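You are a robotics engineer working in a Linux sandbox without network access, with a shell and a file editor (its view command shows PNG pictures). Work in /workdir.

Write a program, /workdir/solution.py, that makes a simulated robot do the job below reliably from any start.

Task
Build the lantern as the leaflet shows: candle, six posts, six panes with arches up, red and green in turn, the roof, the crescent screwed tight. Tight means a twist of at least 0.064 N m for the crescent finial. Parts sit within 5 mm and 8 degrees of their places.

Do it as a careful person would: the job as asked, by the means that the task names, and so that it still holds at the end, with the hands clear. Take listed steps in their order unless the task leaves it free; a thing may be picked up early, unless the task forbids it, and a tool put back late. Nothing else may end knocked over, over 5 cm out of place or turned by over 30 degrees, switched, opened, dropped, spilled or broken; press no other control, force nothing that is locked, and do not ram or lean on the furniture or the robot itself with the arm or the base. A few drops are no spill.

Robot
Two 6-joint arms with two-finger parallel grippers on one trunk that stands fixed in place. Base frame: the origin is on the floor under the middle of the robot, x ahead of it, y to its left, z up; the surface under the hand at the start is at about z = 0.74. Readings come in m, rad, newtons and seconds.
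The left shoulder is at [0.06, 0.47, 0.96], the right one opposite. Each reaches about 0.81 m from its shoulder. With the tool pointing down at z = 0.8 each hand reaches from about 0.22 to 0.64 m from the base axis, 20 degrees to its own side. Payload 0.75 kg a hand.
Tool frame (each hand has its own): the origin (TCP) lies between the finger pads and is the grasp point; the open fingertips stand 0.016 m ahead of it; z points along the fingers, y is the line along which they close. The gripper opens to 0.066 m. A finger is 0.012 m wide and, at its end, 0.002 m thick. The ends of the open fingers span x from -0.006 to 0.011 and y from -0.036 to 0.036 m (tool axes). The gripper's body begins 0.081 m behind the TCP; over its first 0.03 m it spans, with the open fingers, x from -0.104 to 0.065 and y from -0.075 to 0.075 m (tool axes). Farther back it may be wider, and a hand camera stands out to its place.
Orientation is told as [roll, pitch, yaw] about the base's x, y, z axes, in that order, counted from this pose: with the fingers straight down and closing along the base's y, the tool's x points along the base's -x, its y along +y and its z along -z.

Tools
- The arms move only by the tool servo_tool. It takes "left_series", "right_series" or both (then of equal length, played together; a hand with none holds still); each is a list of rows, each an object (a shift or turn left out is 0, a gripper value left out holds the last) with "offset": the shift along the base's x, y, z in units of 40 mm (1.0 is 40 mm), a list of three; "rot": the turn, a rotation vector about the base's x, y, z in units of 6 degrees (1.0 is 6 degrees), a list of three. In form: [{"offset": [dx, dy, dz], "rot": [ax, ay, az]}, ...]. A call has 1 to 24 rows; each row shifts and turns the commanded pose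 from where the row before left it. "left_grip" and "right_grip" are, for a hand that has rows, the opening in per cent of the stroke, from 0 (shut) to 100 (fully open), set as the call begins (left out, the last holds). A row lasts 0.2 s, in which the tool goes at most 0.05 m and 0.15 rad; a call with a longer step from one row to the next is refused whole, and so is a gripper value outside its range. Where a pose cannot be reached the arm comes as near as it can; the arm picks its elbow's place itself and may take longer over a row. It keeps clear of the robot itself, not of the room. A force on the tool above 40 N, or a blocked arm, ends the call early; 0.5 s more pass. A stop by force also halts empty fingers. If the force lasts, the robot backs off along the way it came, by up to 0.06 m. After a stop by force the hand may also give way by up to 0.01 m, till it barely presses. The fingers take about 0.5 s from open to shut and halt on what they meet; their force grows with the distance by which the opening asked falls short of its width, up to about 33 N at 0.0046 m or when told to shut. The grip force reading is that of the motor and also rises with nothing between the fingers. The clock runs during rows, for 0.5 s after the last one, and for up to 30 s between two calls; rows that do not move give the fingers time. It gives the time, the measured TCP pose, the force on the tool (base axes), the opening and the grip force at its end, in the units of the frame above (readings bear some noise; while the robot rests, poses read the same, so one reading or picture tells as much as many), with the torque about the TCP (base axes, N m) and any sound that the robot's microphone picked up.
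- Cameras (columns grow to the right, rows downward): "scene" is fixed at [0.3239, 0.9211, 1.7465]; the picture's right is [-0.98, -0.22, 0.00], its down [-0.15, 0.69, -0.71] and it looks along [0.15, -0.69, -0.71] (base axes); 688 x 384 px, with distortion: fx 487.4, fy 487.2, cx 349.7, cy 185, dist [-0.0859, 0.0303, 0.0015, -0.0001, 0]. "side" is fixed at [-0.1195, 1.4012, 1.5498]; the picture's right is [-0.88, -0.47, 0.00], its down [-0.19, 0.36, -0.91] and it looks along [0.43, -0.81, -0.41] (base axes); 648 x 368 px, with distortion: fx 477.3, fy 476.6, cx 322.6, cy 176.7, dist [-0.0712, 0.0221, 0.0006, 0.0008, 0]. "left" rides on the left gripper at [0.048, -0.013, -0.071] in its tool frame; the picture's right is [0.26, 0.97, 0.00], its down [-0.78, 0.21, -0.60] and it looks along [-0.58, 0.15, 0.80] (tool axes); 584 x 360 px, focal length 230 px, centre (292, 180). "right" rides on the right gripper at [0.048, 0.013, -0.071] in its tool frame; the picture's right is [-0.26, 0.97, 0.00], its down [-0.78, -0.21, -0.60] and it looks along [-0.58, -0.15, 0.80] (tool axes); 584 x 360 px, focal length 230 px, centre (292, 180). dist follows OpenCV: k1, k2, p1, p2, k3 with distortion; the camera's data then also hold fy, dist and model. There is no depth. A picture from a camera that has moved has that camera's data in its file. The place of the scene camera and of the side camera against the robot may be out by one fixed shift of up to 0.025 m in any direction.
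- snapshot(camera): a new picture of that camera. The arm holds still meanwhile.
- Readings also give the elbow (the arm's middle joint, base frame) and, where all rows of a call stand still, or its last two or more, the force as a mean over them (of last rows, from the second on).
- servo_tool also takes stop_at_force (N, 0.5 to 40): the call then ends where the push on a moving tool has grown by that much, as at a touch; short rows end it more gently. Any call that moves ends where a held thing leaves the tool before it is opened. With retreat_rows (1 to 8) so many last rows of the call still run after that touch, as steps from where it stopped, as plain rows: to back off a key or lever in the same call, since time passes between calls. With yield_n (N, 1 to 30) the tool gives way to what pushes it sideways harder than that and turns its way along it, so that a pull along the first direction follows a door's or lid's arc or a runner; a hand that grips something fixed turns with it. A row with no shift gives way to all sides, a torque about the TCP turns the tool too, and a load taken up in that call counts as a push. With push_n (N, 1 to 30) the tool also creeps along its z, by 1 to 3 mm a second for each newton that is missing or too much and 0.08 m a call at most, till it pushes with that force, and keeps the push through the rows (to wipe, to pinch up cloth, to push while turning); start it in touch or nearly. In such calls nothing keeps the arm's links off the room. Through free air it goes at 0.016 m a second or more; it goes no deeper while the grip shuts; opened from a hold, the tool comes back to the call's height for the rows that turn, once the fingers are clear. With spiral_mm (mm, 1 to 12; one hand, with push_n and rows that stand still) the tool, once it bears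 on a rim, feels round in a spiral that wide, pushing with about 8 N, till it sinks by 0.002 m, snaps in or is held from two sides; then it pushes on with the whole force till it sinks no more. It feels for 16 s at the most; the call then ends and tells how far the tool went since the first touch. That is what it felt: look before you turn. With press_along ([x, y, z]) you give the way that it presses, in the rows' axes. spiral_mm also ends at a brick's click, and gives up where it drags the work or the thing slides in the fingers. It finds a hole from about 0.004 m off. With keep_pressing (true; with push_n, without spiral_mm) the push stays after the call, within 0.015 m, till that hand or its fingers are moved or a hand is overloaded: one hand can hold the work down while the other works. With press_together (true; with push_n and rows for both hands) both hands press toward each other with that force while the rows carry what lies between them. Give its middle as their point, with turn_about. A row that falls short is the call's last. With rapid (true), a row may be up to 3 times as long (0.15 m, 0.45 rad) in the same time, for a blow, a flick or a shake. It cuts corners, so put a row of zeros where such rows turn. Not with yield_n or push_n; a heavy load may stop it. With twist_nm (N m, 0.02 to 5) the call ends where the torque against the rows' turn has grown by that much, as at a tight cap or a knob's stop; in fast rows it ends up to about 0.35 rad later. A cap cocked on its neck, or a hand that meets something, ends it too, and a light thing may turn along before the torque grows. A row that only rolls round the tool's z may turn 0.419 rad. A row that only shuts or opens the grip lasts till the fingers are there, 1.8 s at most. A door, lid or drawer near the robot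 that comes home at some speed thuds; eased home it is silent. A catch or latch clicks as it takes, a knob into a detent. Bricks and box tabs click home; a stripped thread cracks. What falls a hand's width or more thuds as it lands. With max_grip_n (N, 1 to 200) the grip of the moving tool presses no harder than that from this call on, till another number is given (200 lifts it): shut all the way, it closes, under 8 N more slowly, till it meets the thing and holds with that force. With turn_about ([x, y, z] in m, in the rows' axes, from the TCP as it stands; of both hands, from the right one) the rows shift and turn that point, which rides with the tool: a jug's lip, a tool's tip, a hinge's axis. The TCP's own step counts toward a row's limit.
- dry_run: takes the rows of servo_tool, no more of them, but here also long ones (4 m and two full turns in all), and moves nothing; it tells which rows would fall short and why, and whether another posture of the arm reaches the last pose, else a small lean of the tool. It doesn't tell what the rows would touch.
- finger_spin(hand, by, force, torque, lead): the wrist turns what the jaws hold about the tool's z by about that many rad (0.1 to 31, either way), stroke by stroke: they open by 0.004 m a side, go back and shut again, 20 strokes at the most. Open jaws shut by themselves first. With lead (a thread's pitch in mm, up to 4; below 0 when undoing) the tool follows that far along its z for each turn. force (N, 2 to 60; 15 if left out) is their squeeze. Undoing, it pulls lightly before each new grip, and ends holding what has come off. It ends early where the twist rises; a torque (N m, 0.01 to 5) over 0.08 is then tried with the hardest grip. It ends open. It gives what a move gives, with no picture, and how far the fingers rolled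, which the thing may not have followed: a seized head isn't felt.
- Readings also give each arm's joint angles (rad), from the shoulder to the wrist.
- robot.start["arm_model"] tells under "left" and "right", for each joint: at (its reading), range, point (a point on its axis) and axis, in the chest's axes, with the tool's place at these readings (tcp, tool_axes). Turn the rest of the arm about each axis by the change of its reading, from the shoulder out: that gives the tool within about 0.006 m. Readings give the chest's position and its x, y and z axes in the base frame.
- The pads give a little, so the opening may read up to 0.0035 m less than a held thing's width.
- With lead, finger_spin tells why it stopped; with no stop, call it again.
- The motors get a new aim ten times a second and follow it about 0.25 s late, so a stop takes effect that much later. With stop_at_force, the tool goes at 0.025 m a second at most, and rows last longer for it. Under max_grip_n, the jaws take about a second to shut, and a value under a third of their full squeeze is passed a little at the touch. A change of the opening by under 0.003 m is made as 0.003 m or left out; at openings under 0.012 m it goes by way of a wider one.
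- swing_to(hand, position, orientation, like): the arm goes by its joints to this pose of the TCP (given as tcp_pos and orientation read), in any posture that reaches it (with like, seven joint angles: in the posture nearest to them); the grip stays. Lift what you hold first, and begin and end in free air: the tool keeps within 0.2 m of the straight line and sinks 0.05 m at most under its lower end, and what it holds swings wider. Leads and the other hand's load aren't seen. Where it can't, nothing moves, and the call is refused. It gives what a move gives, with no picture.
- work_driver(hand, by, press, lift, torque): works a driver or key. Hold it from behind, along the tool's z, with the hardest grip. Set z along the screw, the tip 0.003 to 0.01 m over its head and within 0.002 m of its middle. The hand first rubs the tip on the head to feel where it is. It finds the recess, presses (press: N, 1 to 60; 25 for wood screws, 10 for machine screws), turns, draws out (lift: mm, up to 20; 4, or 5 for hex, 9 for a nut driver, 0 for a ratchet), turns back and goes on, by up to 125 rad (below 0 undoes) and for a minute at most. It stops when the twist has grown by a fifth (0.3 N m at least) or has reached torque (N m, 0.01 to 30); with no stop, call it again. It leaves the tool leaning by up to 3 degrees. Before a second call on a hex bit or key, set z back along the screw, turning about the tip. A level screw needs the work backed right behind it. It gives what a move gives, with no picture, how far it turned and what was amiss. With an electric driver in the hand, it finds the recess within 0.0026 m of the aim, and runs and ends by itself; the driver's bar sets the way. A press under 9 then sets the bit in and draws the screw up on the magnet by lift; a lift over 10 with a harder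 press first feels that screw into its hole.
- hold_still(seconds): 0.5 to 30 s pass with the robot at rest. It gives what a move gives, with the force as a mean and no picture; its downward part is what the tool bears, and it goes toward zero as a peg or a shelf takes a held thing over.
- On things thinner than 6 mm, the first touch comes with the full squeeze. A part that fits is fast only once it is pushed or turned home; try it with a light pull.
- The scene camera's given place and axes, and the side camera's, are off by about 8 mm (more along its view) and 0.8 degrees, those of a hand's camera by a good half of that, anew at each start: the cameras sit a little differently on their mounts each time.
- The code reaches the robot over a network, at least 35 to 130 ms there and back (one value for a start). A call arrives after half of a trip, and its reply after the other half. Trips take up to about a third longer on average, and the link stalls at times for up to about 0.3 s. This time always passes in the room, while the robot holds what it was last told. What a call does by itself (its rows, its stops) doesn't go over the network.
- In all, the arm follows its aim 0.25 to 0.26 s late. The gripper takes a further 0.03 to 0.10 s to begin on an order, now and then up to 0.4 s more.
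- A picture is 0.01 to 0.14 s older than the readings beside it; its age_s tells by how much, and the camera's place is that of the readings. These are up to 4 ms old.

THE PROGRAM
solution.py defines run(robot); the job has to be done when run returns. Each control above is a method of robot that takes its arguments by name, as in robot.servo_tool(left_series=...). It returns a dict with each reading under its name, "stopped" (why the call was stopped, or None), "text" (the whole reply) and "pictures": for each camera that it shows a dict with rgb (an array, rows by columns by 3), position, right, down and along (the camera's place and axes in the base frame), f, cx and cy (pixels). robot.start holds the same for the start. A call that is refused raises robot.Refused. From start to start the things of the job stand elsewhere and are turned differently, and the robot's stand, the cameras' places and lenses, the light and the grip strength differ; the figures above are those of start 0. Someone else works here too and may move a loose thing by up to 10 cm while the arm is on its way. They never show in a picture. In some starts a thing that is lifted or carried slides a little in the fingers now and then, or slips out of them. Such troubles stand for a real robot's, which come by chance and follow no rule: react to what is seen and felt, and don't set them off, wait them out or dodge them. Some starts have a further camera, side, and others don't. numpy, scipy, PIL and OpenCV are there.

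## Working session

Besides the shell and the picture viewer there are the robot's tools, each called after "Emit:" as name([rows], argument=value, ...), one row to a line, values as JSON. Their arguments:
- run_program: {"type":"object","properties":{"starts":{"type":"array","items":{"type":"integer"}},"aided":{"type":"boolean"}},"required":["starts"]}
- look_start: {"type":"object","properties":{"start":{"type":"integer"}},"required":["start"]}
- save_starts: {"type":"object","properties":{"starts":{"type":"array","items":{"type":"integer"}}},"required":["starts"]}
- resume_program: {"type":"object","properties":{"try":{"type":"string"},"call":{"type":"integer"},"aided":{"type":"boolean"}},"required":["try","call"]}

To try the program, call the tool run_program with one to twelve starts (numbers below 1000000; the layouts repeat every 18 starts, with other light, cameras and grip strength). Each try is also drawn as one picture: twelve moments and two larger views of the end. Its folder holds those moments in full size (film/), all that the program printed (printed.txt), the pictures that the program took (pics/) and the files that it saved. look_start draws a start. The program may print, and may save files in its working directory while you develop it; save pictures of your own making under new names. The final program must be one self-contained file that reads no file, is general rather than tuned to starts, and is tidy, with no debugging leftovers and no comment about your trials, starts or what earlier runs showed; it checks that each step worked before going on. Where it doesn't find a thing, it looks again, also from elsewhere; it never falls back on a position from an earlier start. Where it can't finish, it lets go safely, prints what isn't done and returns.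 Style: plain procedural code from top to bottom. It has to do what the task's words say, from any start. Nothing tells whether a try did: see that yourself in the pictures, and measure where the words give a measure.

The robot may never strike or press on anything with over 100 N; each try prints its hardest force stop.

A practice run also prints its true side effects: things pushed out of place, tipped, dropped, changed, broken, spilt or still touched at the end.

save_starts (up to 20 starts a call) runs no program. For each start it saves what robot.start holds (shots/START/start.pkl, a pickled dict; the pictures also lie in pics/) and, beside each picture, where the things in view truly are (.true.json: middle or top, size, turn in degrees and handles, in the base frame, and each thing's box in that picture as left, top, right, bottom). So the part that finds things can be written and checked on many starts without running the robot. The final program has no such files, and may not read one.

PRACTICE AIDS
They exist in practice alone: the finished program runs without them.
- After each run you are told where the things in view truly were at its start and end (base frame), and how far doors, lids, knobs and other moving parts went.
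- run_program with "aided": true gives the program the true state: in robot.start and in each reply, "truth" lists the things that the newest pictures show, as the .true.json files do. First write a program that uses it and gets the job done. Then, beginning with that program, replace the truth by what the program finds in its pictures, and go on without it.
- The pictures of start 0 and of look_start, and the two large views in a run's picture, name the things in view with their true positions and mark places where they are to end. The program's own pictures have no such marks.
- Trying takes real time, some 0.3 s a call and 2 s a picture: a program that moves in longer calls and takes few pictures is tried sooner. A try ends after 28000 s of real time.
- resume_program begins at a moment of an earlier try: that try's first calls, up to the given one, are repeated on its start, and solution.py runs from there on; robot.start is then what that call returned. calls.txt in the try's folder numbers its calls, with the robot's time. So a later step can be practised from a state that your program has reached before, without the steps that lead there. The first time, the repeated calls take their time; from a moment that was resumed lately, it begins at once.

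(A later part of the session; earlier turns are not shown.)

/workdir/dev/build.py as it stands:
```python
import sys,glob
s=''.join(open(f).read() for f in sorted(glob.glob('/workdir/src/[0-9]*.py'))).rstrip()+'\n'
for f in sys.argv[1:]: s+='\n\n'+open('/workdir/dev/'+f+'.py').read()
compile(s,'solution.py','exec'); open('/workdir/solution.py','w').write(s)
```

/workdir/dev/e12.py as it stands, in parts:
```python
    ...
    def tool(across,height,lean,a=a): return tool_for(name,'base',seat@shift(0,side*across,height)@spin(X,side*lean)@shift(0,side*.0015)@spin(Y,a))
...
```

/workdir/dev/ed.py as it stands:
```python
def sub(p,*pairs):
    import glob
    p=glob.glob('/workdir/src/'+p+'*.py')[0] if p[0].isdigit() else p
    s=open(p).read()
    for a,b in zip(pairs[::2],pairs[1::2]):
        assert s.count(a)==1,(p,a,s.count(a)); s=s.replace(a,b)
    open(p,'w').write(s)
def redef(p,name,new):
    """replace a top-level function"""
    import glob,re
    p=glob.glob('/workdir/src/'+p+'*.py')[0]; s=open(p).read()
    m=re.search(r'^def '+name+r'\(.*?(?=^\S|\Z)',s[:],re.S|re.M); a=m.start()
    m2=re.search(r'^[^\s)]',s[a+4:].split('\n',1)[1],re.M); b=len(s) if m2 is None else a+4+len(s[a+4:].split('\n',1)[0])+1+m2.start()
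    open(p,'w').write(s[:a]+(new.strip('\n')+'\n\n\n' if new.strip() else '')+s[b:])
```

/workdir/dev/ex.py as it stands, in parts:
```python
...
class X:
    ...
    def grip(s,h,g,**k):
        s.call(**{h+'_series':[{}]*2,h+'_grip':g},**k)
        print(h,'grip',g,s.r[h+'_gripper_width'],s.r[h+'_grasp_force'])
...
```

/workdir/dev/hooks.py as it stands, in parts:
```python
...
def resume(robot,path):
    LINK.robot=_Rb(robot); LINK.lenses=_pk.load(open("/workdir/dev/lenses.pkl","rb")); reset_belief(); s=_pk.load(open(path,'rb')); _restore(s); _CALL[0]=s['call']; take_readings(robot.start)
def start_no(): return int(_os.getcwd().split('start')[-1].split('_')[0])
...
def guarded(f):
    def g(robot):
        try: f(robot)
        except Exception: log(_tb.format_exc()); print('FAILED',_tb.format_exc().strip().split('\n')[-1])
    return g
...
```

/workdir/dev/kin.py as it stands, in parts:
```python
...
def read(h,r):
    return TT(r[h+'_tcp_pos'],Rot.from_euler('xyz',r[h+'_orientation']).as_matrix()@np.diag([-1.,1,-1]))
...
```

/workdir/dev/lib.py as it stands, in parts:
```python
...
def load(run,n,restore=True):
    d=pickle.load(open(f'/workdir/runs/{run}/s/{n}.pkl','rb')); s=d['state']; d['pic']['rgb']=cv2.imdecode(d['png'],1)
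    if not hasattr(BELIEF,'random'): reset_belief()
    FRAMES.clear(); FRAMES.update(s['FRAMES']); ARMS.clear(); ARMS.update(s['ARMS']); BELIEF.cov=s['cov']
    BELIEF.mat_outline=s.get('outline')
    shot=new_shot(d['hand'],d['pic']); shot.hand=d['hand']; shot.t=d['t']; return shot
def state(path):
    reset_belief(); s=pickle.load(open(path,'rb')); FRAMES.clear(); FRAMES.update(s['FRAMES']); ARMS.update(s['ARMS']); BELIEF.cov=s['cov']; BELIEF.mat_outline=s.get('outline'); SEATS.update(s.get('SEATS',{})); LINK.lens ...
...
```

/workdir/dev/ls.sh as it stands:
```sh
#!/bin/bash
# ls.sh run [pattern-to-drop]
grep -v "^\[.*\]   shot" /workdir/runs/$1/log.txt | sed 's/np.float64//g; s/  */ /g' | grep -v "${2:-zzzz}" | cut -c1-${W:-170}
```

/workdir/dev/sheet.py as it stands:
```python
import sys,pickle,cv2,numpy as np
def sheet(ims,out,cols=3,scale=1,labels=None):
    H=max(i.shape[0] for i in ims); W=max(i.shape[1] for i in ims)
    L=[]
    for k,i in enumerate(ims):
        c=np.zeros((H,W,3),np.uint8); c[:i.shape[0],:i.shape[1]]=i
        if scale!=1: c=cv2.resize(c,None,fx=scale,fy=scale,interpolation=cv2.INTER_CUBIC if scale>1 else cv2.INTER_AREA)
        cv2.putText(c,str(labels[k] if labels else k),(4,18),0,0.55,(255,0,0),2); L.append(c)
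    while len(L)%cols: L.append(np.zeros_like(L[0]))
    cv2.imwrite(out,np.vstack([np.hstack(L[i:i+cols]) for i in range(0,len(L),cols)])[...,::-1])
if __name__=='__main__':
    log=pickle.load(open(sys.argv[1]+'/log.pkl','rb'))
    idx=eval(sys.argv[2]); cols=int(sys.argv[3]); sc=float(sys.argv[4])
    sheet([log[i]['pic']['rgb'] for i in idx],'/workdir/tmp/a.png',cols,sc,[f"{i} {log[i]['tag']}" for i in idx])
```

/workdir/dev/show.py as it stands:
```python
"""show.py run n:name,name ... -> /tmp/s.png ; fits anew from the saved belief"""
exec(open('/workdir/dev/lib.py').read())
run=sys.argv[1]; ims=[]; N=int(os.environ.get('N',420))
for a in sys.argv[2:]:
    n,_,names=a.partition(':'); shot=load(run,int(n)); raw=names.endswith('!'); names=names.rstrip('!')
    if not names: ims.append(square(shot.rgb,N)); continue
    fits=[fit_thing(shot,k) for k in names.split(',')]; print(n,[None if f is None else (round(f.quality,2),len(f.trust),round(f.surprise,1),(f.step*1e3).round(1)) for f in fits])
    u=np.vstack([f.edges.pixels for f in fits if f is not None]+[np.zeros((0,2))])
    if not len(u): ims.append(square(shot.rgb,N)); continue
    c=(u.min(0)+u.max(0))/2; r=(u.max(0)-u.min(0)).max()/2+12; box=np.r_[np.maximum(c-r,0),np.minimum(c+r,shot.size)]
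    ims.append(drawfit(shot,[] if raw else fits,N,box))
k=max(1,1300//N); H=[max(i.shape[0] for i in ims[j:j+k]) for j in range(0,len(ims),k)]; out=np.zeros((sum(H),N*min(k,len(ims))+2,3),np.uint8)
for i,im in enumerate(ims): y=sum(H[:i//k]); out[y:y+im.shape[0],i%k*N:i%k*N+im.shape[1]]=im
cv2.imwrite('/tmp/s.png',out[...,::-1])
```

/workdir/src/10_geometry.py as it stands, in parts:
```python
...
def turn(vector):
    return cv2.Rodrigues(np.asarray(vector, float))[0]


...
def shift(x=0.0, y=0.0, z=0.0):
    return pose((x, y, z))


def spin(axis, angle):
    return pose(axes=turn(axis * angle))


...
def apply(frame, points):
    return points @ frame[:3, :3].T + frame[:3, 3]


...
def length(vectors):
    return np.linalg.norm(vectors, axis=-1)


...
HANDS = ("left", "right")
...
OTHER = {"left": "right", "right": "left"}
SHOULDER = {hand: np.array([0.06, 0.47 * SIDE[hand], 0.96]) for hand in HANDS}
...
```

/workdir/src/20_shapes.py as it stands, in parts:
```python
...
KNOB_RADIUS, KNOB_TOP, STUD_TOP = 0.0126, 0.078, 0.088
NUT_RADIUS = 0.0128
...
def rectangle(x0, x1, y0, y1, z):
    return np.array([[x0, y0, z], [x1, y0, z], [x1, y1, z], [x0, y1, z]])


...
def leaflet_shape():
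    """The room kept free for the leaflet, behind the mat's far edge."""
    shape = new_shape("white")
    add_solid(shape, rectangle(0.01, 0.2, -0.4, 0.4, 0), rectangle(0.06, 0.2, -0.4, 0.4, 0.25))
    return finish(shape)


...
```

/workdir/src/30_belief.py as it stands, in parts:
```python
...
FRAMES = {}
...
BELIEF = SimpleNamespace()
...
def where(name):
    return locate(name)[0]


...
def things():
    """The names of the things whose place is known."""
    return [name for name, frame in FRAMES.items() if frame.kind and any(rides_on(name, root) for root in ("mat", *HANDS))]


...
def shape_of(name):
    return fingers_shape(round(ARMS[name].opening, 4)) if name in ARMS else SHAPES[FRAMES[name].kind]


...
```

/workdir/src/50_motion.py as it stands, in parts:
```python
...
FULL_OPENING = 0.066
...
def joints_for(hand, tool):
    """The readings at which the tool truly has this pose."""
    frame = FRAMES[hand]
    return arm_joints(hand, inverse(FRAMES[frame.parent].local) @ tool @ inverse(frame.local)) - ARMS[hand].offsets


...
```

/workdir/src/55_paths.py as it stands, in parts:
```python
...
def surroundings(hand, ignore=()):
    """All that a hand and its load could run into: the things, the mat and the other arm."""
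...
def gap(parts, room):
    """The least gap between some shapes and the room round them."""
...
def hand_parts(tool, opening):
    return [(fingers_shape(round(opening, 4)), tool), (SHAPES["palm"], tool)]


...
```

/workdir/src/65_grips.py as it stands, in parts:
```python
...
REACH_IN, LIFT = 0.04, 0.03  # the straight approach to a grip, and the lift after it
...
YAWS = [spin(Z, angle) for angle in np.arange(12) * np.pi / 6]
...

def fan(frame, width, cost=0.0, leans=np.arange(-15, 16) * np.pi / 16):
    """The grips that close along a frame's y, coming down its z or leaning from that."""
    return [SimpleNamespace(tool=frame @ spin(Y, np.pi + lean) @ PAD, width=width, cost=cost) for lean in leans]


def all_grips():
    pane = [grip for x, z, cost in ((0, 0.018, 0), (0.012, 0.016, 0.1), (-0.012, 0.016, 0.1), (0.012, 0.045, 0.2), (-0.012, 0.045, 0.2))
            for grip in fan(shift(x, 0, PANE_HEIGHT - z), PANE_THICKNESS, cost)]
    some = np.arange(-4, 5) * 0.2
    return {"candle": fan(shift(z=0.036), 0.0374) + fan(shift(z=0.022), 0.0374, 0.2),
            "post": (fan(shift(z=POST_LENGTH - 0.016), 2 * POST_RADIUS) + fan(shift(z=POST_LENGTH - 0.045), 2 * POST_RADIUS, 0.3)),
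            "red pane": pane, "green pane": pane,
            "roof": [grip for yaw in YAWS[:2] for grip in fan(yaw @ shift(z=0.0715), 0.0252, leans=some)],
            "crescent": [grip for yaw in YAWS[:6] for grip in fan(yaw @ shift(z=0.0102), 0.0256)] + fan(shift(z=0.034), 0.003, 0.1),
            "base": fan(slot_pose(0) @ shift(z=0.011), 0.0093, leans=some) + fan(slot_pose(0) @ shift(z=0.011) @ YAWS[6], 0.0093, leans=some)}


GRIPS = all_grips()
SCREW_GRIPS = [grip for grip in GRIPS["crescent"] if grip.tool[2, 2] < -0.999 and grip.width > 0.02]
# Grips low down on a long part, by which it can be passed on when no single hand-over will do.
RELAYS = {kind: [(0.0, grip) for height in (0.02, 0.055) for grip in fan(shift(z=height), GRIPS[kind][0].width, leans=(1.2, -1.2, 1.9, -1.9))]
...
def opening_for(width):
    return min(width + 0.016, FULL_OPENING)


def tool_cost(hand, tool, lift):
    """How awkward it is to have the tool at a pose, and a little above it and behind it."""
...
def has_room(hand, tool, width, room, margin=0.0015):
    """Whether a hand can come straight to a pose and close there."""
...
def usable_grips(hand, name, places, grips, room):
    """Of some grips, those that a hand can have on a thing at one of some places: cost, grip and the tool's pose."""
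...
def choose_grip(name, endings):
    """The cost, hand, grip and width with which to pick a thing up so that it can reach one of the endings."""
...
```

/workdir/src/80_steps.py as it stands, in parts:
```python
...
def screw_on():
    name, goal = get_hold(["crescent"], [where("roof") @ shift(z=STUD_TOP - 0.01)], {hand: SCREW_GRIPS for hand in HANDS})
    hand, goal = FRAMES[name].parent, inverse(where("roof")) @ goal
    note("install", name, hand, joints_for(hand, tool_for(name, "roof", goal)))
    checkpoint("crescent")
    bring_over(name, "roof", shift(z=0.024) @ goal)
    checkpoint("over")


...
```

View /tmp/s.png

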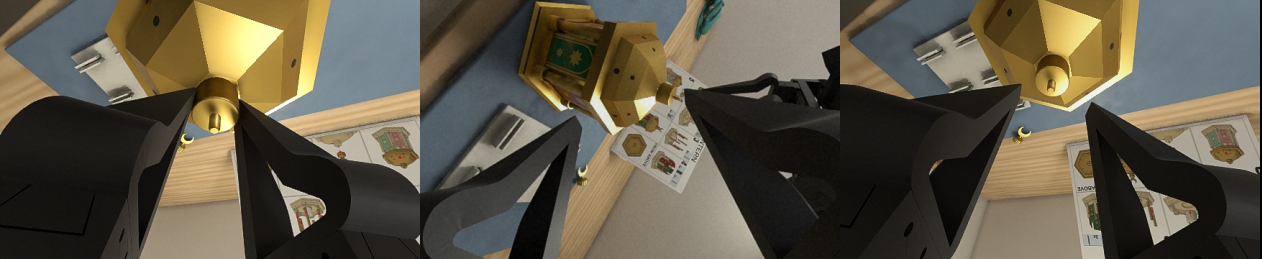

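```bash
cd /workdir; ls -la /tmp/fail*.pkl; cat > dev/t28.py <<'E'
exec(open('/workdir/dev/lib.py').read())
import json
for n in range(18):
    L=[]
    for f in glob.glob(f'/workdir/shots/{n}/pics/*.true.json'):
        for t in json.load(open(f))['things']:
            if not any(length(np.array(t['centre'])-u['centre'])<.004 for u in L): L.append(t)
    c=[t for t in L if 'finial' in t['name']][0]; b=[t for t in L if 'base' in t['name']][0]
    p=np.array(c['centre']); R=turn(Z*np.radians(c['yaw']))@turn(X*np.radians(c['tilt']))
    print(n,p,'yaw',c['yaw'],'tilt',c['tilt'],'axis',R[:,2].round(2),'dL %.3f dR %.3f'%tuple(length((p-SHOULDER[h])[:2]) for h in HANDS),'base',np.round(b['centre'][:2],3))
print(c)
E
python3 dev/t28.py
```

```text
-rw-r--r-- 1 agent agent 222689 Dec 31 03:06 /tmp/fail0.pkl
-rw-r--r-- 1 agent agent 224417 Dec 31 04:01 /tmp/fail1.pkl
-rw-r--r-- 1 agent agent 224417 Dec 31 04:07 /tmp/fail10.pkl
-rw-r--r-- 1 agent agent 224417 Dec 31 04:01 /tmp/fail11.pkl
-rw-r--r-- 1 agent agent 224417 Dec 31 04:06 /tmp/fail14.pkl
-rw-r--r-- 1 agent agent 224417 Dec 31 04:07 /tmp/fail15.pkl
-rw-r--r-- 1 agent agent 224417 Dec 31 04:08 /tmp/fail16.pkl
-rw-r--r-- 1 agent agent 224417 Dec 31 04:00 /tmp/fail17.pkl
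-rw-r--r-- 1 agent agent 224417 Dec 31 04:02 /tmp/fail2.pkl
-rw-r--r-- 1 agent agent 222037 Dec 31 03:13 /tmp/fail3.pkl
-rw-r--r-- 1 agent agent 222361 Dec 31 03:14 /tmp/fail4.pkl
-rw-r--r-- 1 agent agent 224417 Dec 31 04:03 /tmp/fail6.pkl
-rw-r--r-- 1 agent agent 224417 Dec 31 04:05 /tmp/fail8.pkl
0 [ 0.411 -0.042  0.761] yaw -140.0 tilt 107 axis [-0.61  0.73 -0.29] dL 0.621 dR 0.554 base [0.56  0.064]
1 [ 0.585 -0.048  0.761] yaw -117.0 tilt 107 axis [-0.85  0.43 -0.29] dL 0.738 dR 0.674 base [0.533 0.114]
2 [ 0.577 -0.133  0.761] yaw -154.0 tilt 107 axis [-0.42  0.86 -0.29] dL 0.794 dR 0.617 base [0.546 0.086]
3 [ 0.412 -0.135  0.761] yaw 14.0 tilt 107 axis [ 0.23 -0.93 -0.29] dL 0.700 dR 0.486 base [ 0.483 -0.008]
4 [ 0.353 -0.07   0.761] yaw -177.0 tilt 107 axis [-0.05  0.95 -0.29] dL 0.614 dR 0.496 base [0.551 0.004]
5 [ 0.351 -0.035  0.761] yaw 48.0 tilt 107 axis [ 0.71 -0.64 -0.29] dL 0.583 dR 0.523 base [0.528 0.005]
6 [ 0.595 -0.136  0.761] yaw -57.0 tilt 107 axis [-0.8  -0.52 -0.29] dL 0.808 dR 0.631 base [0.546 0.03 ]
7 [ 0.339 -0.109  0.761] yaw -47.0 tilt 107 axis [-0.7  -0.65 -0.29] dL 0.643 dR 0.456 base [ 0.472 -0.009]
8 [ 0.586 -0.22   0.761] yaw 178.0 tilt 107 axis [ 0.03  0.96 -0.29] dL 0.868 dR 0.582 base [0.537 0.007]
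9 [ 0.401 -0.098  0.761] yaw -168.0 tilt 107 axis [-0.2   0.94 -0.29] dL 0.662 dR 0.505 base [0.475 0.027]
10 [0.32  0.035 0.779] yaw -91.0 tilt 0 axis [0. 0. 1.] dL 0.507 dR 0.568 base [0.49  0.054]
11 [ 0.423 -0.004  0.761] yaw 86.0 tilt 107 axis [ 0.95 -0.07 -0.29] dL 0.597 dR 0.591 base [0.591 0.056]
12 [ 0.473 -0.106  0.761] yaw -30.0 tilt 107 axis [-0.48 -0.83 -0.29] dL 0.709 dR 0.551 base [0.521 0.031]
13 [ 0.386 -0.092  0.761] yaw 161.0 tilt 107 axis [ 0.31  0.9  -0.29] dL 0.650 dR 0.499 base [0.528 0.03 ]
14 [ 0.371 -0.011  0.779] yaw -91.0 tilt 0 axis [0. 0. 1.] dL 0.573 dR 0.554 base [0.497 0.015]
15 [ 0.347 -0.097  0.761] yaw 144.0 tilt 107 axis [ 0.56  0.77 -0.29] dL 0.635 dR 0.471 base [0.506 0.006]
16 [ 0.542 -0.18   0.761] yaw -3.0 tilt 107 axis [-0.05 -0.95 -0.29] dL 0.809 dR 0.563 base [ 0.504 -0.021]
17 [ 0.479 -0.098  0.761] yaw 153.0 tilt 107 axis [ 0.43  0.85 -0.29] dL 0.706 dR 0.560 base [0.589 0.039]
{'name': 'crescent finial', 'centre': [0.479, -0.098, 0.761], 'size': [0.034, 0.027, 0.054], 'yaw': 153.0, 'tilt': 107, 'foot_top_z': [0.741, 0.782]}
```

```bash
cd /workdir; cat > dev/t29.py <<'E'
exec(open('/workdir/dev/lib.py').read())
np.set_printoptions(precision=2)
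import collections
def opening_for(w): return min(w+OP,.066)
for n in map(int,sys.argv[1:]):
    s=state(f'/tmp/fail{n}.pkl'); C=where('crescent'); print(n,'crescent',C[:3,3],'L %.3f'%length((where('base')[:3,3]-SHOULDER['left'])[:2]),where('base')[:2,3], FRAMES['crescent'].parent)
    for OP,depth in ((.016,.008),(.012,.004),(.009,.003)):
      for hand in HANDS:
        room=surroundings(hand,['crescent',OTHER[hand]]); res=[]; why=collections.Counter()
        for yaw in np.arange(-8,9)*np.pi/24:
            for side in (0,np.pi):
              for lean in np.arange(-15,16)*np.pi/16:
                g=spin(Z,yaw+np.pi/2+side)@shift(z=.007)@spin(Y,np.pi+lean)@shift(-.003,0,depth-.016); T=C@g; c=tool_cost(hand,T,LIFT)
                if c<6:
                    if has_room(hand,T,.0256,room): res.append((round(c,2),round(yaw,2),round(lean,2),joints_for(hand,T)[2].round(2)))
                    else:
                        f,p=hand_parts(T,opening_for(.0256)); why['fing' if gap([f],room)<.0015 else 'palm' if gap([p],room)<.0075 else 'arm']+=1
        if res or why: print('  ',OP,depth,hand,len(res),[tuple(map(float,r)) for r in sorted(res)[:3]],dict(why))
E
python3 dev/t29.py 1 2 6 8 16 11 15 17
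```

```text
1 crescent [ 0.61 -0.06  0.77] L 0.504 [0.39 0.09] mat
   0.016 0.008 right 0 [] {'fing': 34}
   0.012 0.004 right 5 [(0.99, -0.52, -1.57, 0.96), (1.39, -0.39, -1.37, 0.88), (1.46, -0.39, 1.37, 0.86)] {'fing': 28, 'palm': 2}
   0.009 0.003 right 7 [(0.96, -0.52, -1.57, 0.96), (1.13, -0.65, -1.57, 1.11), (1.15, -0.65, -1.77, 0.94)] {'fing': 24, 'palm': 4}
2 crescent [ 0.59 -0.16  0.77] L 0.502 [0.34 0.06] mat
   0.016 0.008 right 0 [] {'fing': 89}
   0.012 0.004 right 0 [] {'fing': 90}
   0.009 0.003 right 0 [] {'fing': 90}
6 crescent [ 0.62 -0.12  0.77] L 0.513 [0.39 0.07] mat
   0.016 0.008 right 0 [] {'fing': 65, 'palm': 6}
   0.012 0.004 right 4 [(0.6, 0.26, 1.37, 1.0), (0.69, 0.39, 1.18, 1.22), (0.87, 0.26, 1.18, 1.25)] {'fing': 46, 'palm': 24}
   0.009 0.003 right 7 [(0.44, 0.13, 1.37, 1.03), (0.59, 0.26, 1.37, 1.01), (0.66, 0.52, 1.18, 1.17)] {'fing': 38, 'palm': 30}
8 crescent [ 0.59 -0.25  0.77] L 0.534 [0.37 0.04] mat
   0.016 0.008 right 16 [(0.07, -0.26, -1.96, 1.28), (0.09, -0.26, -1.77, 1.16), (0.12, -0.13, -2.16, 1.21)] {'fing': 124, 'palm': 25}
   0.012 0.004 right 48 [(0.07, -0.26, -1.96, 1.28), (0.09, -0.26, -1.77, 1.17), (0.12, -0.13, -2.16, 1.22)] {'fing': 74, 'palm': 44}
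   0.009 0.003 right 55 [(0.07, -0.26, -1.96, 1.28), (0.09, -0.26, -1.77, 1.17), (0.12, -0.13, -2.16, 1.22)] {'fing': 65, 'palm': 46}
16 crescent [ 0.54 -0.15  0.77] L 0.518 [0.33 0.03] mat
   0.016 0.008 right 14 [(0.06, 0.26, 1.77, 1.26), (0.1, 0.13, 1.57, 1.28), (0.11, 0.13, 1.77, 1.12)] {'fing': 88, 'palm': 25}
   0.012 0.004 right 32 [(0.06, 0.26, 1.77, 1.26), (0.1, 0.13, 1.57, 1.28), (0.1, 0.13, 1.77, 1.12)] {'fing': 68, 'palm': 27}
   0.009 0.003 right 35 [(0.06, 0.26, 1.77, 1.27), (0.1, 0.13, 1.57, 1.29), (0.1, 0.13, 1.77, 1.12)] {'fing': 61, 'palm': 31}
11 crescent [ 0.4  -0.    0.77] L 0.502 [0.43 0.13] mat
   0.016 0.008 left 1 [(0.74, 0.13, -2.75, 1.34)] {'fing': 123, 'palm': 39}
   0.016 0.008 right 1 [(0.78, 0.13, -2.75, 1.36)] {'fing': 118, 'palm': 48}
   0.012 0.004 left 6 [(0.46, 0.26, -2.55, 1.16), (0.65, 0.39, -2.55, 1.06), (0.72, 0.26, -2.75, 1.29)] {'fing': 97, 'palm': 60}
   0.012 0.004 right 23 [(0.12, 0.39, -1.77, 1.24), (0.13, 0.39, -1.96, 1.37), (0.21, 0.52, -1.77, 1.37)] {'fing': 76, 'palm': 71}
   0.009 0.003 left 8 [(0.46, 0.26, -2.55, 1.16), (0.64, 0.39, -2.55, 1.06), (0.72, 0.26, -2.75, 1.29)] {'fing': 92, 'palm': 63}
   0.009 0.003 right 33 [(0.12, 0.39, -1.77, 1.24), (0.13, 0.39, -1.96, 1.37), (0.21, 0.52, -1.77, 1.37)] {'fing': 62, 'palm': 75}
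15 crescent [ 0.33 -0.12  0.77] L 0.529 [0.37 0.04] mat
   0.016 0.008 left 0 [] {'fing': 56, 'palm': 8}
   0.016 0.008 right 3 [(0.27, 0.26, 1.96, 1.76), (0.53, 0.26, 2.16, 1.94), (0.62, 0.13, 2.16, 1.95)] {'fing': 161, 'palm': 20}
   0.012 0.004 left 0 [] {'fing': 39, 'palm': 26}
   0.012 0.004 right 19 [(0.11, 0.39, -1.77, 1.52), (0.13, 0.39, -1.96, 1.73), (0.19, 0.52, -1.77, 1.51)] {'fing': 117, 'palm': 48}
   0.009 0.003 left 0 [] {'fing': 31, 'palm': 34}
   0.009 0.003 right 29 [(0.11, 0.39, -1.77, 1.52), (0.13, 0.39, -1.96, 1.73), (0.19, 0.52, -1.77, 1.51)] {'fing': 90, 'palm': 64}
17 crescent [ 0.47 -0.12  0.77] L 0.554 [0.43 0.06] mat
   0.016 0.008 left 0 [] {'fing': 6}
   0.016 0.008 right 23 [(0.01, 0.0, -1.96, 1.24), (0.03, 0.13, -1.96, 1.17), (0.06, 0.0, -2.16, 1.46)] {'fing': 133, 'palm': 9}
   0.012 0.004 left 0 [] {'fing': 9}
   0.012 0.004 right 33 [(0.01, 0.0, -1.96, 1.24), (0.03, 0.13, -1.96, 1.17), (0.06, 0.0, -2.16, 1.47)] {'fing': 110, 'palm': 22}
   0.009 0.003 left 0 [] {'fing': 10, 'palm': 2}
   0.009 0.003 right 38 [(0.01, 0.0, -1.96, 1.24), (0.03, 0.13, -1.96, 1.17), (0.06, 0.0, -2.16, 1.47)] {'fing': 100, 'palm': 27}
```

```bash
cd /workdir; cat > dev/t30.py <<'E'
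exec(open('/workdir/dev/lib.py').read())
ims=[]
for n in map(int,sys.argv[1:]):
    s=state(f'/tmp/fail{n}.pkl'); im=np.full((420,420,3),255,np.uint8); c=where('crescent')[:2,3]
    P=lambda p:((np.c_[-(p[:,1]-c[1]),-(p[:,0]-c[0])]*1500+210)*16).astype(np.int32)
    for t in things():
        for _,v in shape_of(t).solids: cv2.polylines(im,[cv2.convexHull(P(apply(where(t),v)))],1,(0,0,0),1,cv2.LINE_AA,4)
    cv2.polylines(im,[P(apply(where('mat'),np.c_[BELIEF.mat_outline,np.zeros(4)]))],1,(255,0,0),1,cv2.LINE_AA,4)
    cv2.polylines(im,[P(np.array([c,SHOULDER['right'][:2]]))],0,(0,0,255),1,cv2.LINE_AA,4); cv2.putText(im,str(n),(5,20),0,.7,(0,0,0)); ims.append(im)
cv2.imwrite('/tmp/s.png',np.hstack(ims))
E
python3 dev/t30.py 1 2 6
```

```text
(no output)
```

View /tmp/s.png

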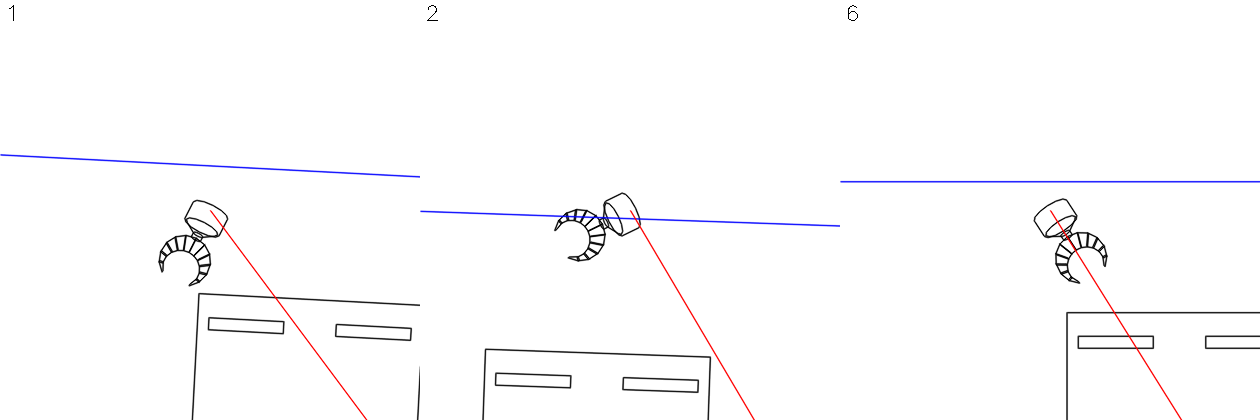

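```bash
cd /workdir; cat > dev/t31.py <<'E'
exec(open('/workdir/dev/lib.py').read())
import json
names=set()
for n in range(18):
    for f in glob.glob(f'/workdir/shots/{n}/pics/*.true.json'):
        for t in json.load(open(f))['things']: names.add(t['name'])
print(names)
ims=[cv2.imread(f'/workdir/shots/{n}/pics/000_scene.png') for n in (1,2,6,8)]
cv2.imwrite('/tmp/s.png',np.vstack([np.hstack([cv2.resize(i,(640,360)) for i in ims[k:k+2]]) for k in (0,2)]))
E
python3 dev/t31.py
```

```text
{'green pane', 'crescent finial', 'brass post', 'red pane', 'battery candle', 'lantern roof', 'lantern base'}
```

View /tmp/s.png

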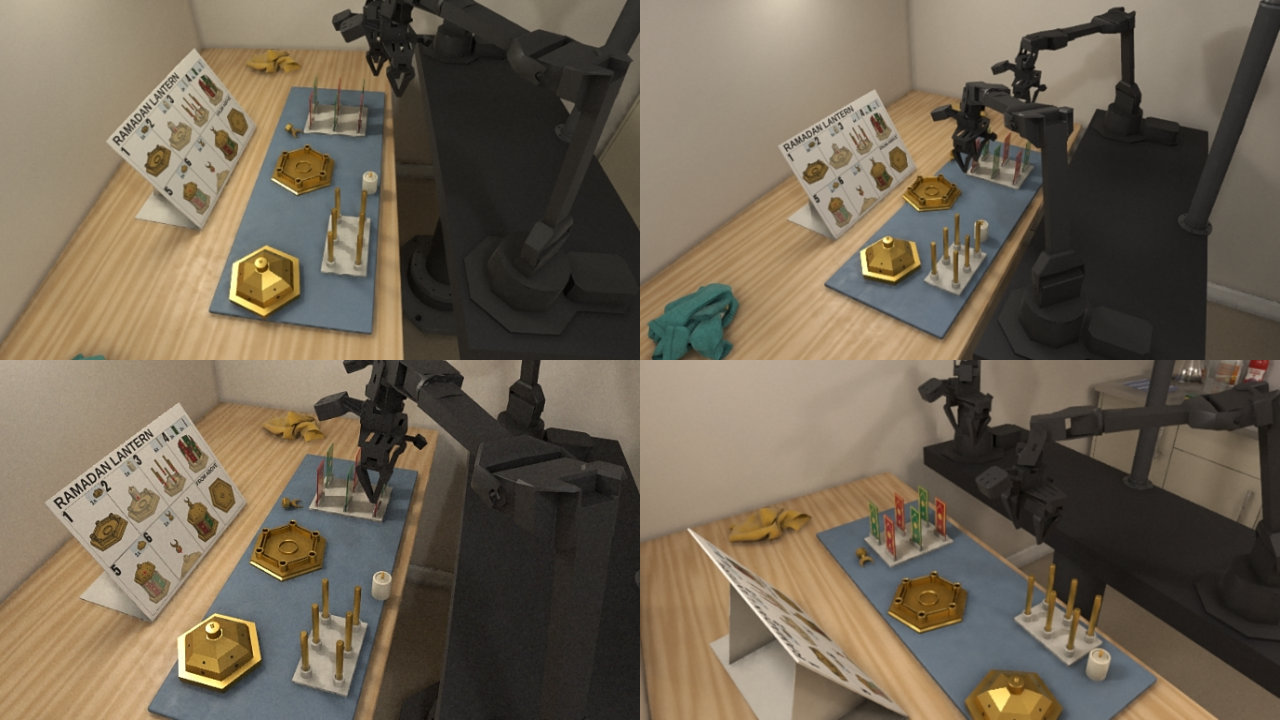

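```bash
cd /workdir; cat > /tmp/p.py <<'E'
exec(open('/workdir/dev/ed.py').read())
sub('20','rectangle(0.01, 0.2, -0.4, 0.4, 0), rectangle(0.06, 0.2, -0.4, 0.4, 0.25)','rectangle(0.04, 0.2, -0.4, 0.4, 0), rectangle(0.09, 0.2, -0.4, 0.4, 0.25)')
sub('65','''[grip for yaw in YAWS[:6] for grip in fan(yaw @ shift(z=0.0102), 0.0256)] + fan(shift(z=0.034), 0.003, 0.1),''',
'''[SCREW_GRIP] + nut,''',
'''    some = np.arange(-4, 5) * 0.2
''','''    some = np.arange(-4, 5) * 0.2
    nut = [SimpleNamespace(tool=grip.tool @ shift(z=-back), width=grip.width, cost=80 * back) for back in (0, 0.004)
           for yaw in np.arange(12) * np.pi / 12 for grip in fan(spin(Z, yaw) @ shift(z=0.007), 2 * NUT_RADIUS)]
''',
'''SCREW_GRIPS = [grip for grip in GRIPS["crescent"] if grip.tool[2, 2] < -0.999 and grip.width > 0.02]
''','',
'''

def fan(''','''SCREW_GRIP = SimpleNamespace(tool=shift(z=0.04) @ spin(Y, np.pi), width=0.003, cost=0.0)  # on the moon, as on a wing nut


def fan(''',
'return min(width + 0.016, FULL_OPENING)','return min(width + (0.016 if width < 0.02 else 0.012), FULL_OPENING)')
sub('80','{hand: SCREW_GRIPS for hand in HANDS}','{hand: [SCREW_GRIP] for hand in HANDS}')
E
python3 /tmp/p.py; cat > dev/t32.py <<'E'
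exec(open('/workdir/dev/lib.py').read())
np.set_printoptions(precision=2)
for n in sys.argv[1:]:
    s=state(f'/tmp/fail{n}.pkl' if n.isdigit() else n); t=time.time()
    places=[where('roof')@shift(z=STUD_TOP-.01)@y for y in YAWS[:6]]
    endings={h:usable_grips(h,'crescent',places,[SCREW_GRIP],surroundings(h,['crescent',OTHER[h]])) for h in HANDS}
    r=choose_grip('crescent',endings)
    print(n,'L %.3f'%length((where('base')[:3,3]-SHOULDER['left'])[:2]),{h:[(round(float(c),2),joints_for(h,T)) for c,_,T in e] for h,e in endings.items()},r[:2],None if len(r)<3 else joints_for(r[1],where('crescent')@r[2]),round(time.time()-t,1))
E
python3 dev/t32.py 1 2 6 8 16 11 15 17 10 14 runs/025_start2/cp_roof.pkl
```

```text
1 L 0.504 {'left': [(0.41, array([-0.87,  0.53,  1.05,  0.  ,  1.56,  0.23]))], 'right': []} (np.float64(2.738967232186095), 'right') [ 0.6   1.11  0.76  0.26  0.8  -2.34] 0.1
2 L 0.502 {'left': [(0.36, array([-0.97,  0.53,  1.06,  0.  ,  1.56,  0.25]))], 'right': []} (np.float64(1.7159994314191716), 'right') [ 0.59  0.84  1.32 -0.27  0.5  -1.35] 0.2
6 L 0.513 {'left': [(0.74, array([-0.88,  0.57,  0.98,  0.  ,  1.59,  0.2 ]))], 'right': []} (np.float64(1.9778349963852149), 'right') [ 0.56  0.98  1.02  0.02  0.65 -0.03] 0.2
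8 L 0.534 {'left': [(2.34, array([-0.94,  0.68,  0.79, -0.  ,  1.67, -0.04]))], 'right': []} (np.float64(3.3748928240327647), 'right') [ 0.42  0.82  1.28 -0.02  0.78 -1.19] 0.4
16 L 0.518 {'left': [(0.97, array([-1.03,  0.59,  0.94, -0.  ,  1.6 , -0.05]))], 'right': []} (np.float64(2.0002444064933567), 'right') [ 0.61  0.83  1.26 -0.12  0.79 -0.78] 0.4
11 L 0.502 {'left': [(0.36, array([-0.75,  0.53,  1.06, -0.  ,  1.56,  0.26]))], 'right': []} (np.float64(1.6254949422489962), 'right') [0.8  0.81 1.37 0.61 0.69 0.58] 0.7
15 L 0.529 {'left': [(1.81, array([-0.94,  0.65,  0.84,  0.  ,  1.65,  0.12]))], 'right': []} (np.float64(2.9479057028489177), 'right') [0.8  0.58 1.76 0.37 0.76 2.82] 0.5
17 L 0.554 {'left': [], 'right': []} (inf,) None 0.4
10 L 0.501 {'left': [(0.32, array([-1.  ,  0.52,  1.07, -0.  ,  1.55, -0.06]))], 'right': []} (inf,) None 0.6
14 L 0.508 {'left': [(0.55, array([-0.87,  0.55,  1.02,  0.  ,  1.57,  0.12]))], 'right': []} (inf,) None 0.6
runs/025_start2/cp_roof.pkl L 0.504 {'left': [(0.31, array([-0.92,  0.52,  1.07, -0.06,  1.56,  0.28]))], 'right': []} (np.float64(1.6550215787899205), 'right') [ 0.44  0.87  1.26  0.56  0.64 -2.26] 0.2
```

```bash
cd /workdir; cat > dev/e13.py <<'E'
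def run(robot):
    s=start_no(); resume(robot,f'/workdir/runs/025_start{s}/cp_roof.pkl')
    screw_on()
run=guarded(run)
E
python3 dev/build.py hooks e13
```

```text
(no output)
```

Emit:
resume_program(try="025_start2", call=833)

```text
start 2: the program ran to its end; ended at 1147 s after 29 calls; force stops 0; side effects: lantern pane3 on the floor; lantern finial is still touched; picture: runs/027_start2/film.png
truly, at the start (base frame, m): lantern base middle [0.546, 0.086, 0.768], turned -87.0 degrees; battery candle middle [0.328, 0.202, 0.785], turned 64.0 degrees; brass post middle [0.311, 0.401, 0.817], turned -92.0 degrees; red pane middle [0.326, -0.087, 0.816], turned -92.0 degrees; brass post middle [0.309, 0.341, 0.817], turned -92.0 degrees; green pane middle [0.401, -0.09, 0.816], turned -92.0 degrees; brass post middle [0.306, 0.281, 0.817], turned -92.0 degrees; red pane middle [0.476, -0.093, 0.816], turned -92.0 degrees; brass post middle [0.371, 0.399, 0.817], turned -92.0 degrees; green pane middle [0.323, -0.172, 0.816], turned -92.0 degrees; brass post middle [0.369, 0.339, 0.817], turned -92.0 degrees; red pane middle [0.397, -0.175, 0.816], turned -92.0 degrees; brass post middle [0.366, 0.279, 0.817], turned -92.0 degrees; green pane middle [0.472, -0.178, 0.816], turned -92.0 degrees; lantern roof middle [0.505, 0.394, 0.796], turned 70.0 degrees; crescent finial middle [0.577, -0.133, 0.761], turned -154.0 degrees
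truly, at the end (base frame, m): lantern base middle [0.353, 0.061, 0.768], turned -69.0 degrees; battery candle middle [0.35, 0.064, 0.8], turned 10.0 degrees; brass post middle [0.328, 0.124, 0.821], turned -129.0 degrees; red pane middle [0.407, 0.083, 0.82], turned -69.0 degrees; brass post middle [0.395, 0.114, 0.821], turned -97.0 degrees; green pane middle [0.399, 0.024, 0.82], turned -128.0 degrees; brass post middle [0.42, 0.051, 0.821], turned -96.0 degrees; red pane middle [0.307, 0.098, 0.82], turned -129.0 degrees; brass post middle [0.286, 0.071, 0.821], turned -156.0 degrees; green pane middle [0.404, 0.351, 0.001], turned 72.0 degrees; brass post middle [0.311, 0.008, 0.821], turned -177.0 degrees; red pane middle [0.344, 0.003, 0.82], turned 171.0 degrees; brass post middle [0.378, -0.002, 0.821], turned -127.0 degrees; green pane middle [0.362, 0.119, 0.82], turned -9.0 degrees; lantern roof middle [0.354, 0.062, 0.911], turned 52.0 degrees; crescent finial middle [0.355, 0.063, 0.991], turned 171.0 degrees
```

```bash
cd /workdir; bash dev/ls.sh 027_start2; bash dev/ls.sh 025_start2 "sweep\|down\|endings\|hover" | sed -n '/CHECKPOINT posts/,$p'
```

```text
[1098.2 c833] endings crescent {'left': [0.33], 'right': []}
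[1106.3 c836] pick crescent right lean 0.27 [2.18 8.14 8.38] [ 0.6 0.98 0.97 -0.15 0.95 -1.48]
[1112.5 c841] at grip crescent [ 0.06 -0.3 0.77 -3.1 -3.09 0.59]
[1113.5 c842] gripped 25.4 25.6
[1115.1 c844] handover crescent [ 0. 0. 40.] [ 0.59 0.36 1.49 1.14 1.19 -2.17] [-1.12 0.34 1.3 0.42 0.85 1.18]
[1131.0 c852] at grip crescent [-0.73 -0.07 0.55 8.77 1.77 -1.42]
[1132.0 c853] gripped 2.2 3.0
[1139.4 c858] install crescent left [-0.95 0.45 1.2 0.02 1.42 2.33]
[1139.4 c858] CHECKPOINT crescent call 858
[1146.8 c862] CHECKPOINT over call 862
[ 406.8 c295] CHECKPOINT posts call 295
[ 414.8 c298] pick pane 3 left lean 0.39 [ 0.29 0. 102.54] [-1.04 0.8 1.05 -0.28 0.97 0.66]
[ 425.5 c304] at grip pane 3 [ 1.64 -0.38 2.15 -0.1 0.1 0.67]
[ 426.5 c305] gripped 1.9 3.0
[ 427.8 c307] install pane 3 left [-0.75 0.46 1.65 -0.31 0.68 0.6 ]
[ 481.0 c354] seat pane 3 [ 0.71 -0.68 -0.41 -8.05 -0.84 -0.83]
[ 487.0 c356] pick pane 2 right lean 0.98 [-20.32 0. 68.95] [0.26 0.62 1.82 1.33 0.94 0.83]
[ 497.3 c361] at grip pane 2 [-0.14 -0.5 0.31 -1.12 -7.31 -3.01]
[ 498.3 c362] gripped 1.9 3.0
[ 499.6 c364] handover pane 2 [ 0.29 -0. 102.54] [0.72 0.29 1.68 0.86 1.05 1.45] [-1.06 0.36 1.39 -0.12 0.82 0.13]
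[ 527.3 c374] at grip pane 2 [ 0.23 0.26 -0.02 -2.01 -5.94 -0.2 ]
[ 528.3 c375] gripped 1.9 3.0
[ 535.0 c380] install pane 2 left [-0.95 0.35 1.84 0.38 0.74 -1.09]
[ 557.3 c399] seat pane 2 [-0.11 0.09 -0.23 4.7 -0.69 9.68]
[ 562.1 c401] pick pane 5 right lean 0.39 [ -0.29 0. 102.54] [ 0.64 0.66 1.3 0.35 0.95 -1.11]
[ 572.4 c407] at grip pane 5 [-0.64 -0.39 0.59 -3.74 4.08 5.96]
[ 573.4 c408] gripped 1.9 3.0
[ 574.9 c410] install pane 5 right [ 1.21 0.79 1.06 -0.18 0.9 0.34]
[ 600.9 c429] seat pane 5 [ 0.16 -6.65 0.02 -27.19 -5.95 21.82]
[ 600.9 c429] TROUBLE install the red pane does not sit right
[ 604.3 c431] pick pane 5 left lean 0.03 [ -3. -0. 102.] [-0.95 0.44 1.62 -0.08 1.12 1.28]
[ 617.5 c437] at grip pane 5 [ 0.36 -0.44 0.7 3.74 3.02 1.49]
[ 618.5 c438] gripped 1.9 3.0
[ 619.9 c440] install pane 5 left [-0.95 0.44 1.63 -0.07 1.1 1.31]
[ 638.9 c459] seat pane 5 [ -1.55 0.52 3.05 -12.87 -9.73 22.55]
[ 647.3 c462] pick pane 4 right lean 0.39 [ -0.29 0. 102.54] [ 0.74 0.49 1.61 0.37 0.8 -1.07]
[ 655.5 c467] at grip pane 4 [-0.4 0.6 0.16 -8.17 -1.08 -1.43]
[ 656.4 c468] gripped 1.9 3.0
[ 657.8 c470] install pane 4 right [ 0.99 0.69 1.24 -0.07 0.79 0.07]
[ 730.9 c536] seat pane 4 [ -0.27 1.82 -1.57 -32.97 -23.97 -46.94]
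[ 740.7 c539] pick pane 1 right lean 0.39 [ -0.29 0. 102.54] [ 0.59 0.33 1.87 0.45 0.74 -1.29]
[ 747.8 c543] at grip pane 1 [ 0.41 0.03 -0.29 2.43 -2.13 2.48]
[ 749.0 c544] gripped 1.9 3.0
[ 750.6 c546] install pane 1 right [ 1.18 0.72 1.18 -0.46 1.17 1.45]
[ 792.5 c581] seat pane 1 [-0.65 -1.42 -0.36 17.68 -1.77 -3.34]
[ 797.0 c583] pick pane 0 right lean 0.39 [ -0.29 0. 102.54] [ 0.71 0.19 2.1 0.47 0.63 -1.2 ]
[ 803.6 c587] at grip pane 0 [-0.02 -0.04 -1.88 -0.19 0.71 0.32]
[ 804.8 c588] gripped 1.9 3.0
[ 806.2 c590] install pane 0 right [ 1.03 0.66 1.29 0.39 0.96 -1.16]
[ 835.3 c609] seat pane 0 [ 0.17 -4.12 -1.64 9.33 13.58 7.97]
[ 835.3 c609] TROUBLE install the green pane does not sit right
[ 839.1 c611] pick pane 0 left lean 0.02 [ -3. -0. 102.] [-1.04 0.59 1.36 -0.06 1.22 0.14]
[ 850.6 c616] at grip pane 0 [ 0.28 -0.22 0.82 -1.7 3.63 2.77]
[ 851.6 c617] gripped 2.2 3.0
[ 853.1 c619] install pane 0 left [-1.03 0.57 1.39 -0.06 1.19 0.17]
[ 926.2 c680] TROUBLE install the green pane does not go into its seat
[ 927.0 c681] install pane 0 left [-1.03 0.54 1.46 -0.08 1.1 0.18]
[ 994.4 c741] TROUBLE install the green pane does not go into its seat
[ 995.2 c742] install pane 0 left [-1.01 0.42 1.7 -0.13 0.76 0.23]
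[1065.0 c808] seat pane 0 [ 0.05 0.12 0.36 43. 16.75 -18.89]
[1065.0 c808] CHECKPOINT panes call 808
[1071.0 c810] pick roof left lean 0.2 [ 1.17 -0.68 79.94] [-0.12 0.41 1.81 -0.13 0.73 0.27]
[1078.6 c816] at grip roof [-0.23 -0.04 0.65 2.38 0.76 -2.4 ]
[1079.6 c817] gripped 25.1 25.2
[1080.9 c819] install roof left [-0.94 0.41 1.4 -0.01 1.17 -0.28]
[1098.1 c833] seat roof [ 1.34 -0.02 -0.53 -1.94 -1.75 0.91]
[1098.1 c833] CHECKPOINT roof call 833
```

View /workdir/runs/027_start2/film.png

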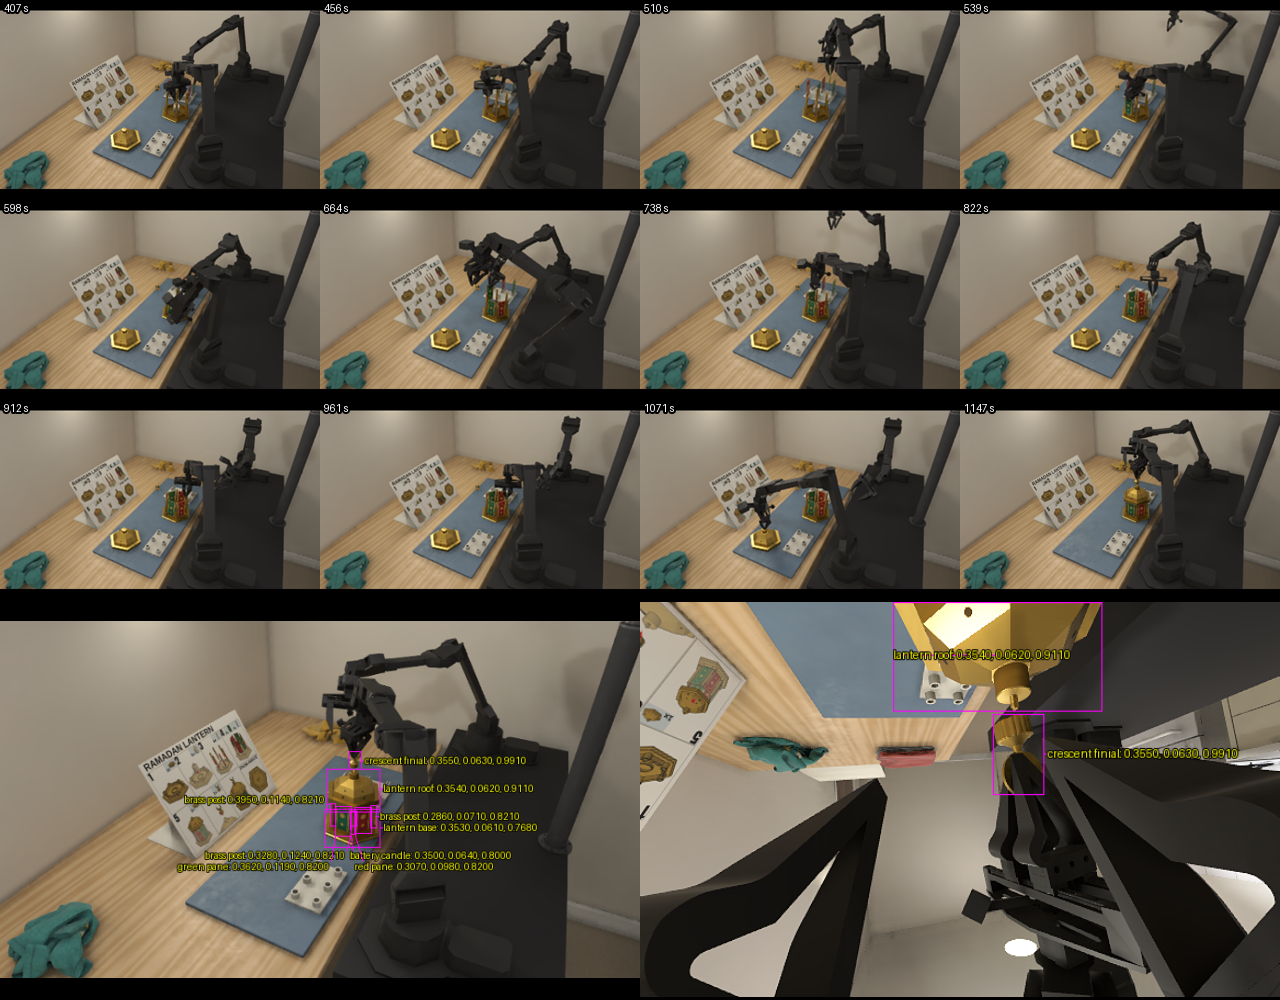

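```bash
cd /workdir; grep -n "shot" runs/025_start2/log.txt | sed -n '/c79[0-9]/,/c816/p' | cut -c1-90; grep -c . runs/025_start2/calls.txt; diff <(head -833 runs/025_start2/calls.txt) <(head -833 runs/027_start2/calls.txt) | head -5; grep -i "sound" runs/025_start2/log.txt | head; N=420 python3 dev/show.py 025_start2 208 209 210 211 212 217
```

```text
724:[1052.5 c795]   shot 209 left base 0.81/46/s1.3
725:[1052.5 c795]   shot 209 left pane 0 0.84/30/s2.5
726:[1052.5 c796]   shot 210 right base 0.67/267/s1.4
727:[1052.5 c796]   shot 210 right pane 0 0.80/155/s1.9 MOVED
734:[1065.0 c807]   shot 211 right base 0.66/221/s1.3
735:[1065.0 c807]   shot 211 right pane 0 0.84/168/s2.1
736:[1065.0 c808]   shot 212 left base 0.77/52/s0.4
737:[1065.0 c808]   shot 212 left pane 0 0.68/40/s1.4
741:[1071.0 c810]   shot 213 left roof 0.74/332/s1.3
743:[1074.1 c812]   shot 214 left roof 0.75/314/s1.3
746:[1080.9 c819]   shot 215 left roof 0.76/228/s0.5
748:[1086.4 c821]   shot 216 left base none
749:[1086.4 c821]   shot 216 left roof 0.75/229/s0.8
750:[1090.7 c823]   shot 217 right base 0.77/262/s0.9
751:[1090.7 c823]   shot 217 right roof 0.72/311/s1.7
752:[1091.8 c825]   shot 218 left base none
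753:[1091.8 c825]   shot 218 left roof 0.75/229/s0.6
754:[1091.8 c826]   shot 219 right base 0.78/260/s1.2
755:[1091.8 c826]   shot 219 right roof 0.71/326/s0.5
759:[1098.1 c832]   shot 220 right base 0.77/258/s0.9
760:[1098.1 c832]   shot 220 right roof 0.73/388/s0.6
761:[1098.1 c833]   shot 221 left base none
762:[1098.1 c833]   shot 221 left roof 0.77/305/s1.2
835
451,833c451,833
< 451 631.5 s servo_tool
< 452 632.6 s servo_tool
< 453 634.0 s servo_tool
< 454 635.4 s servo_tool
```

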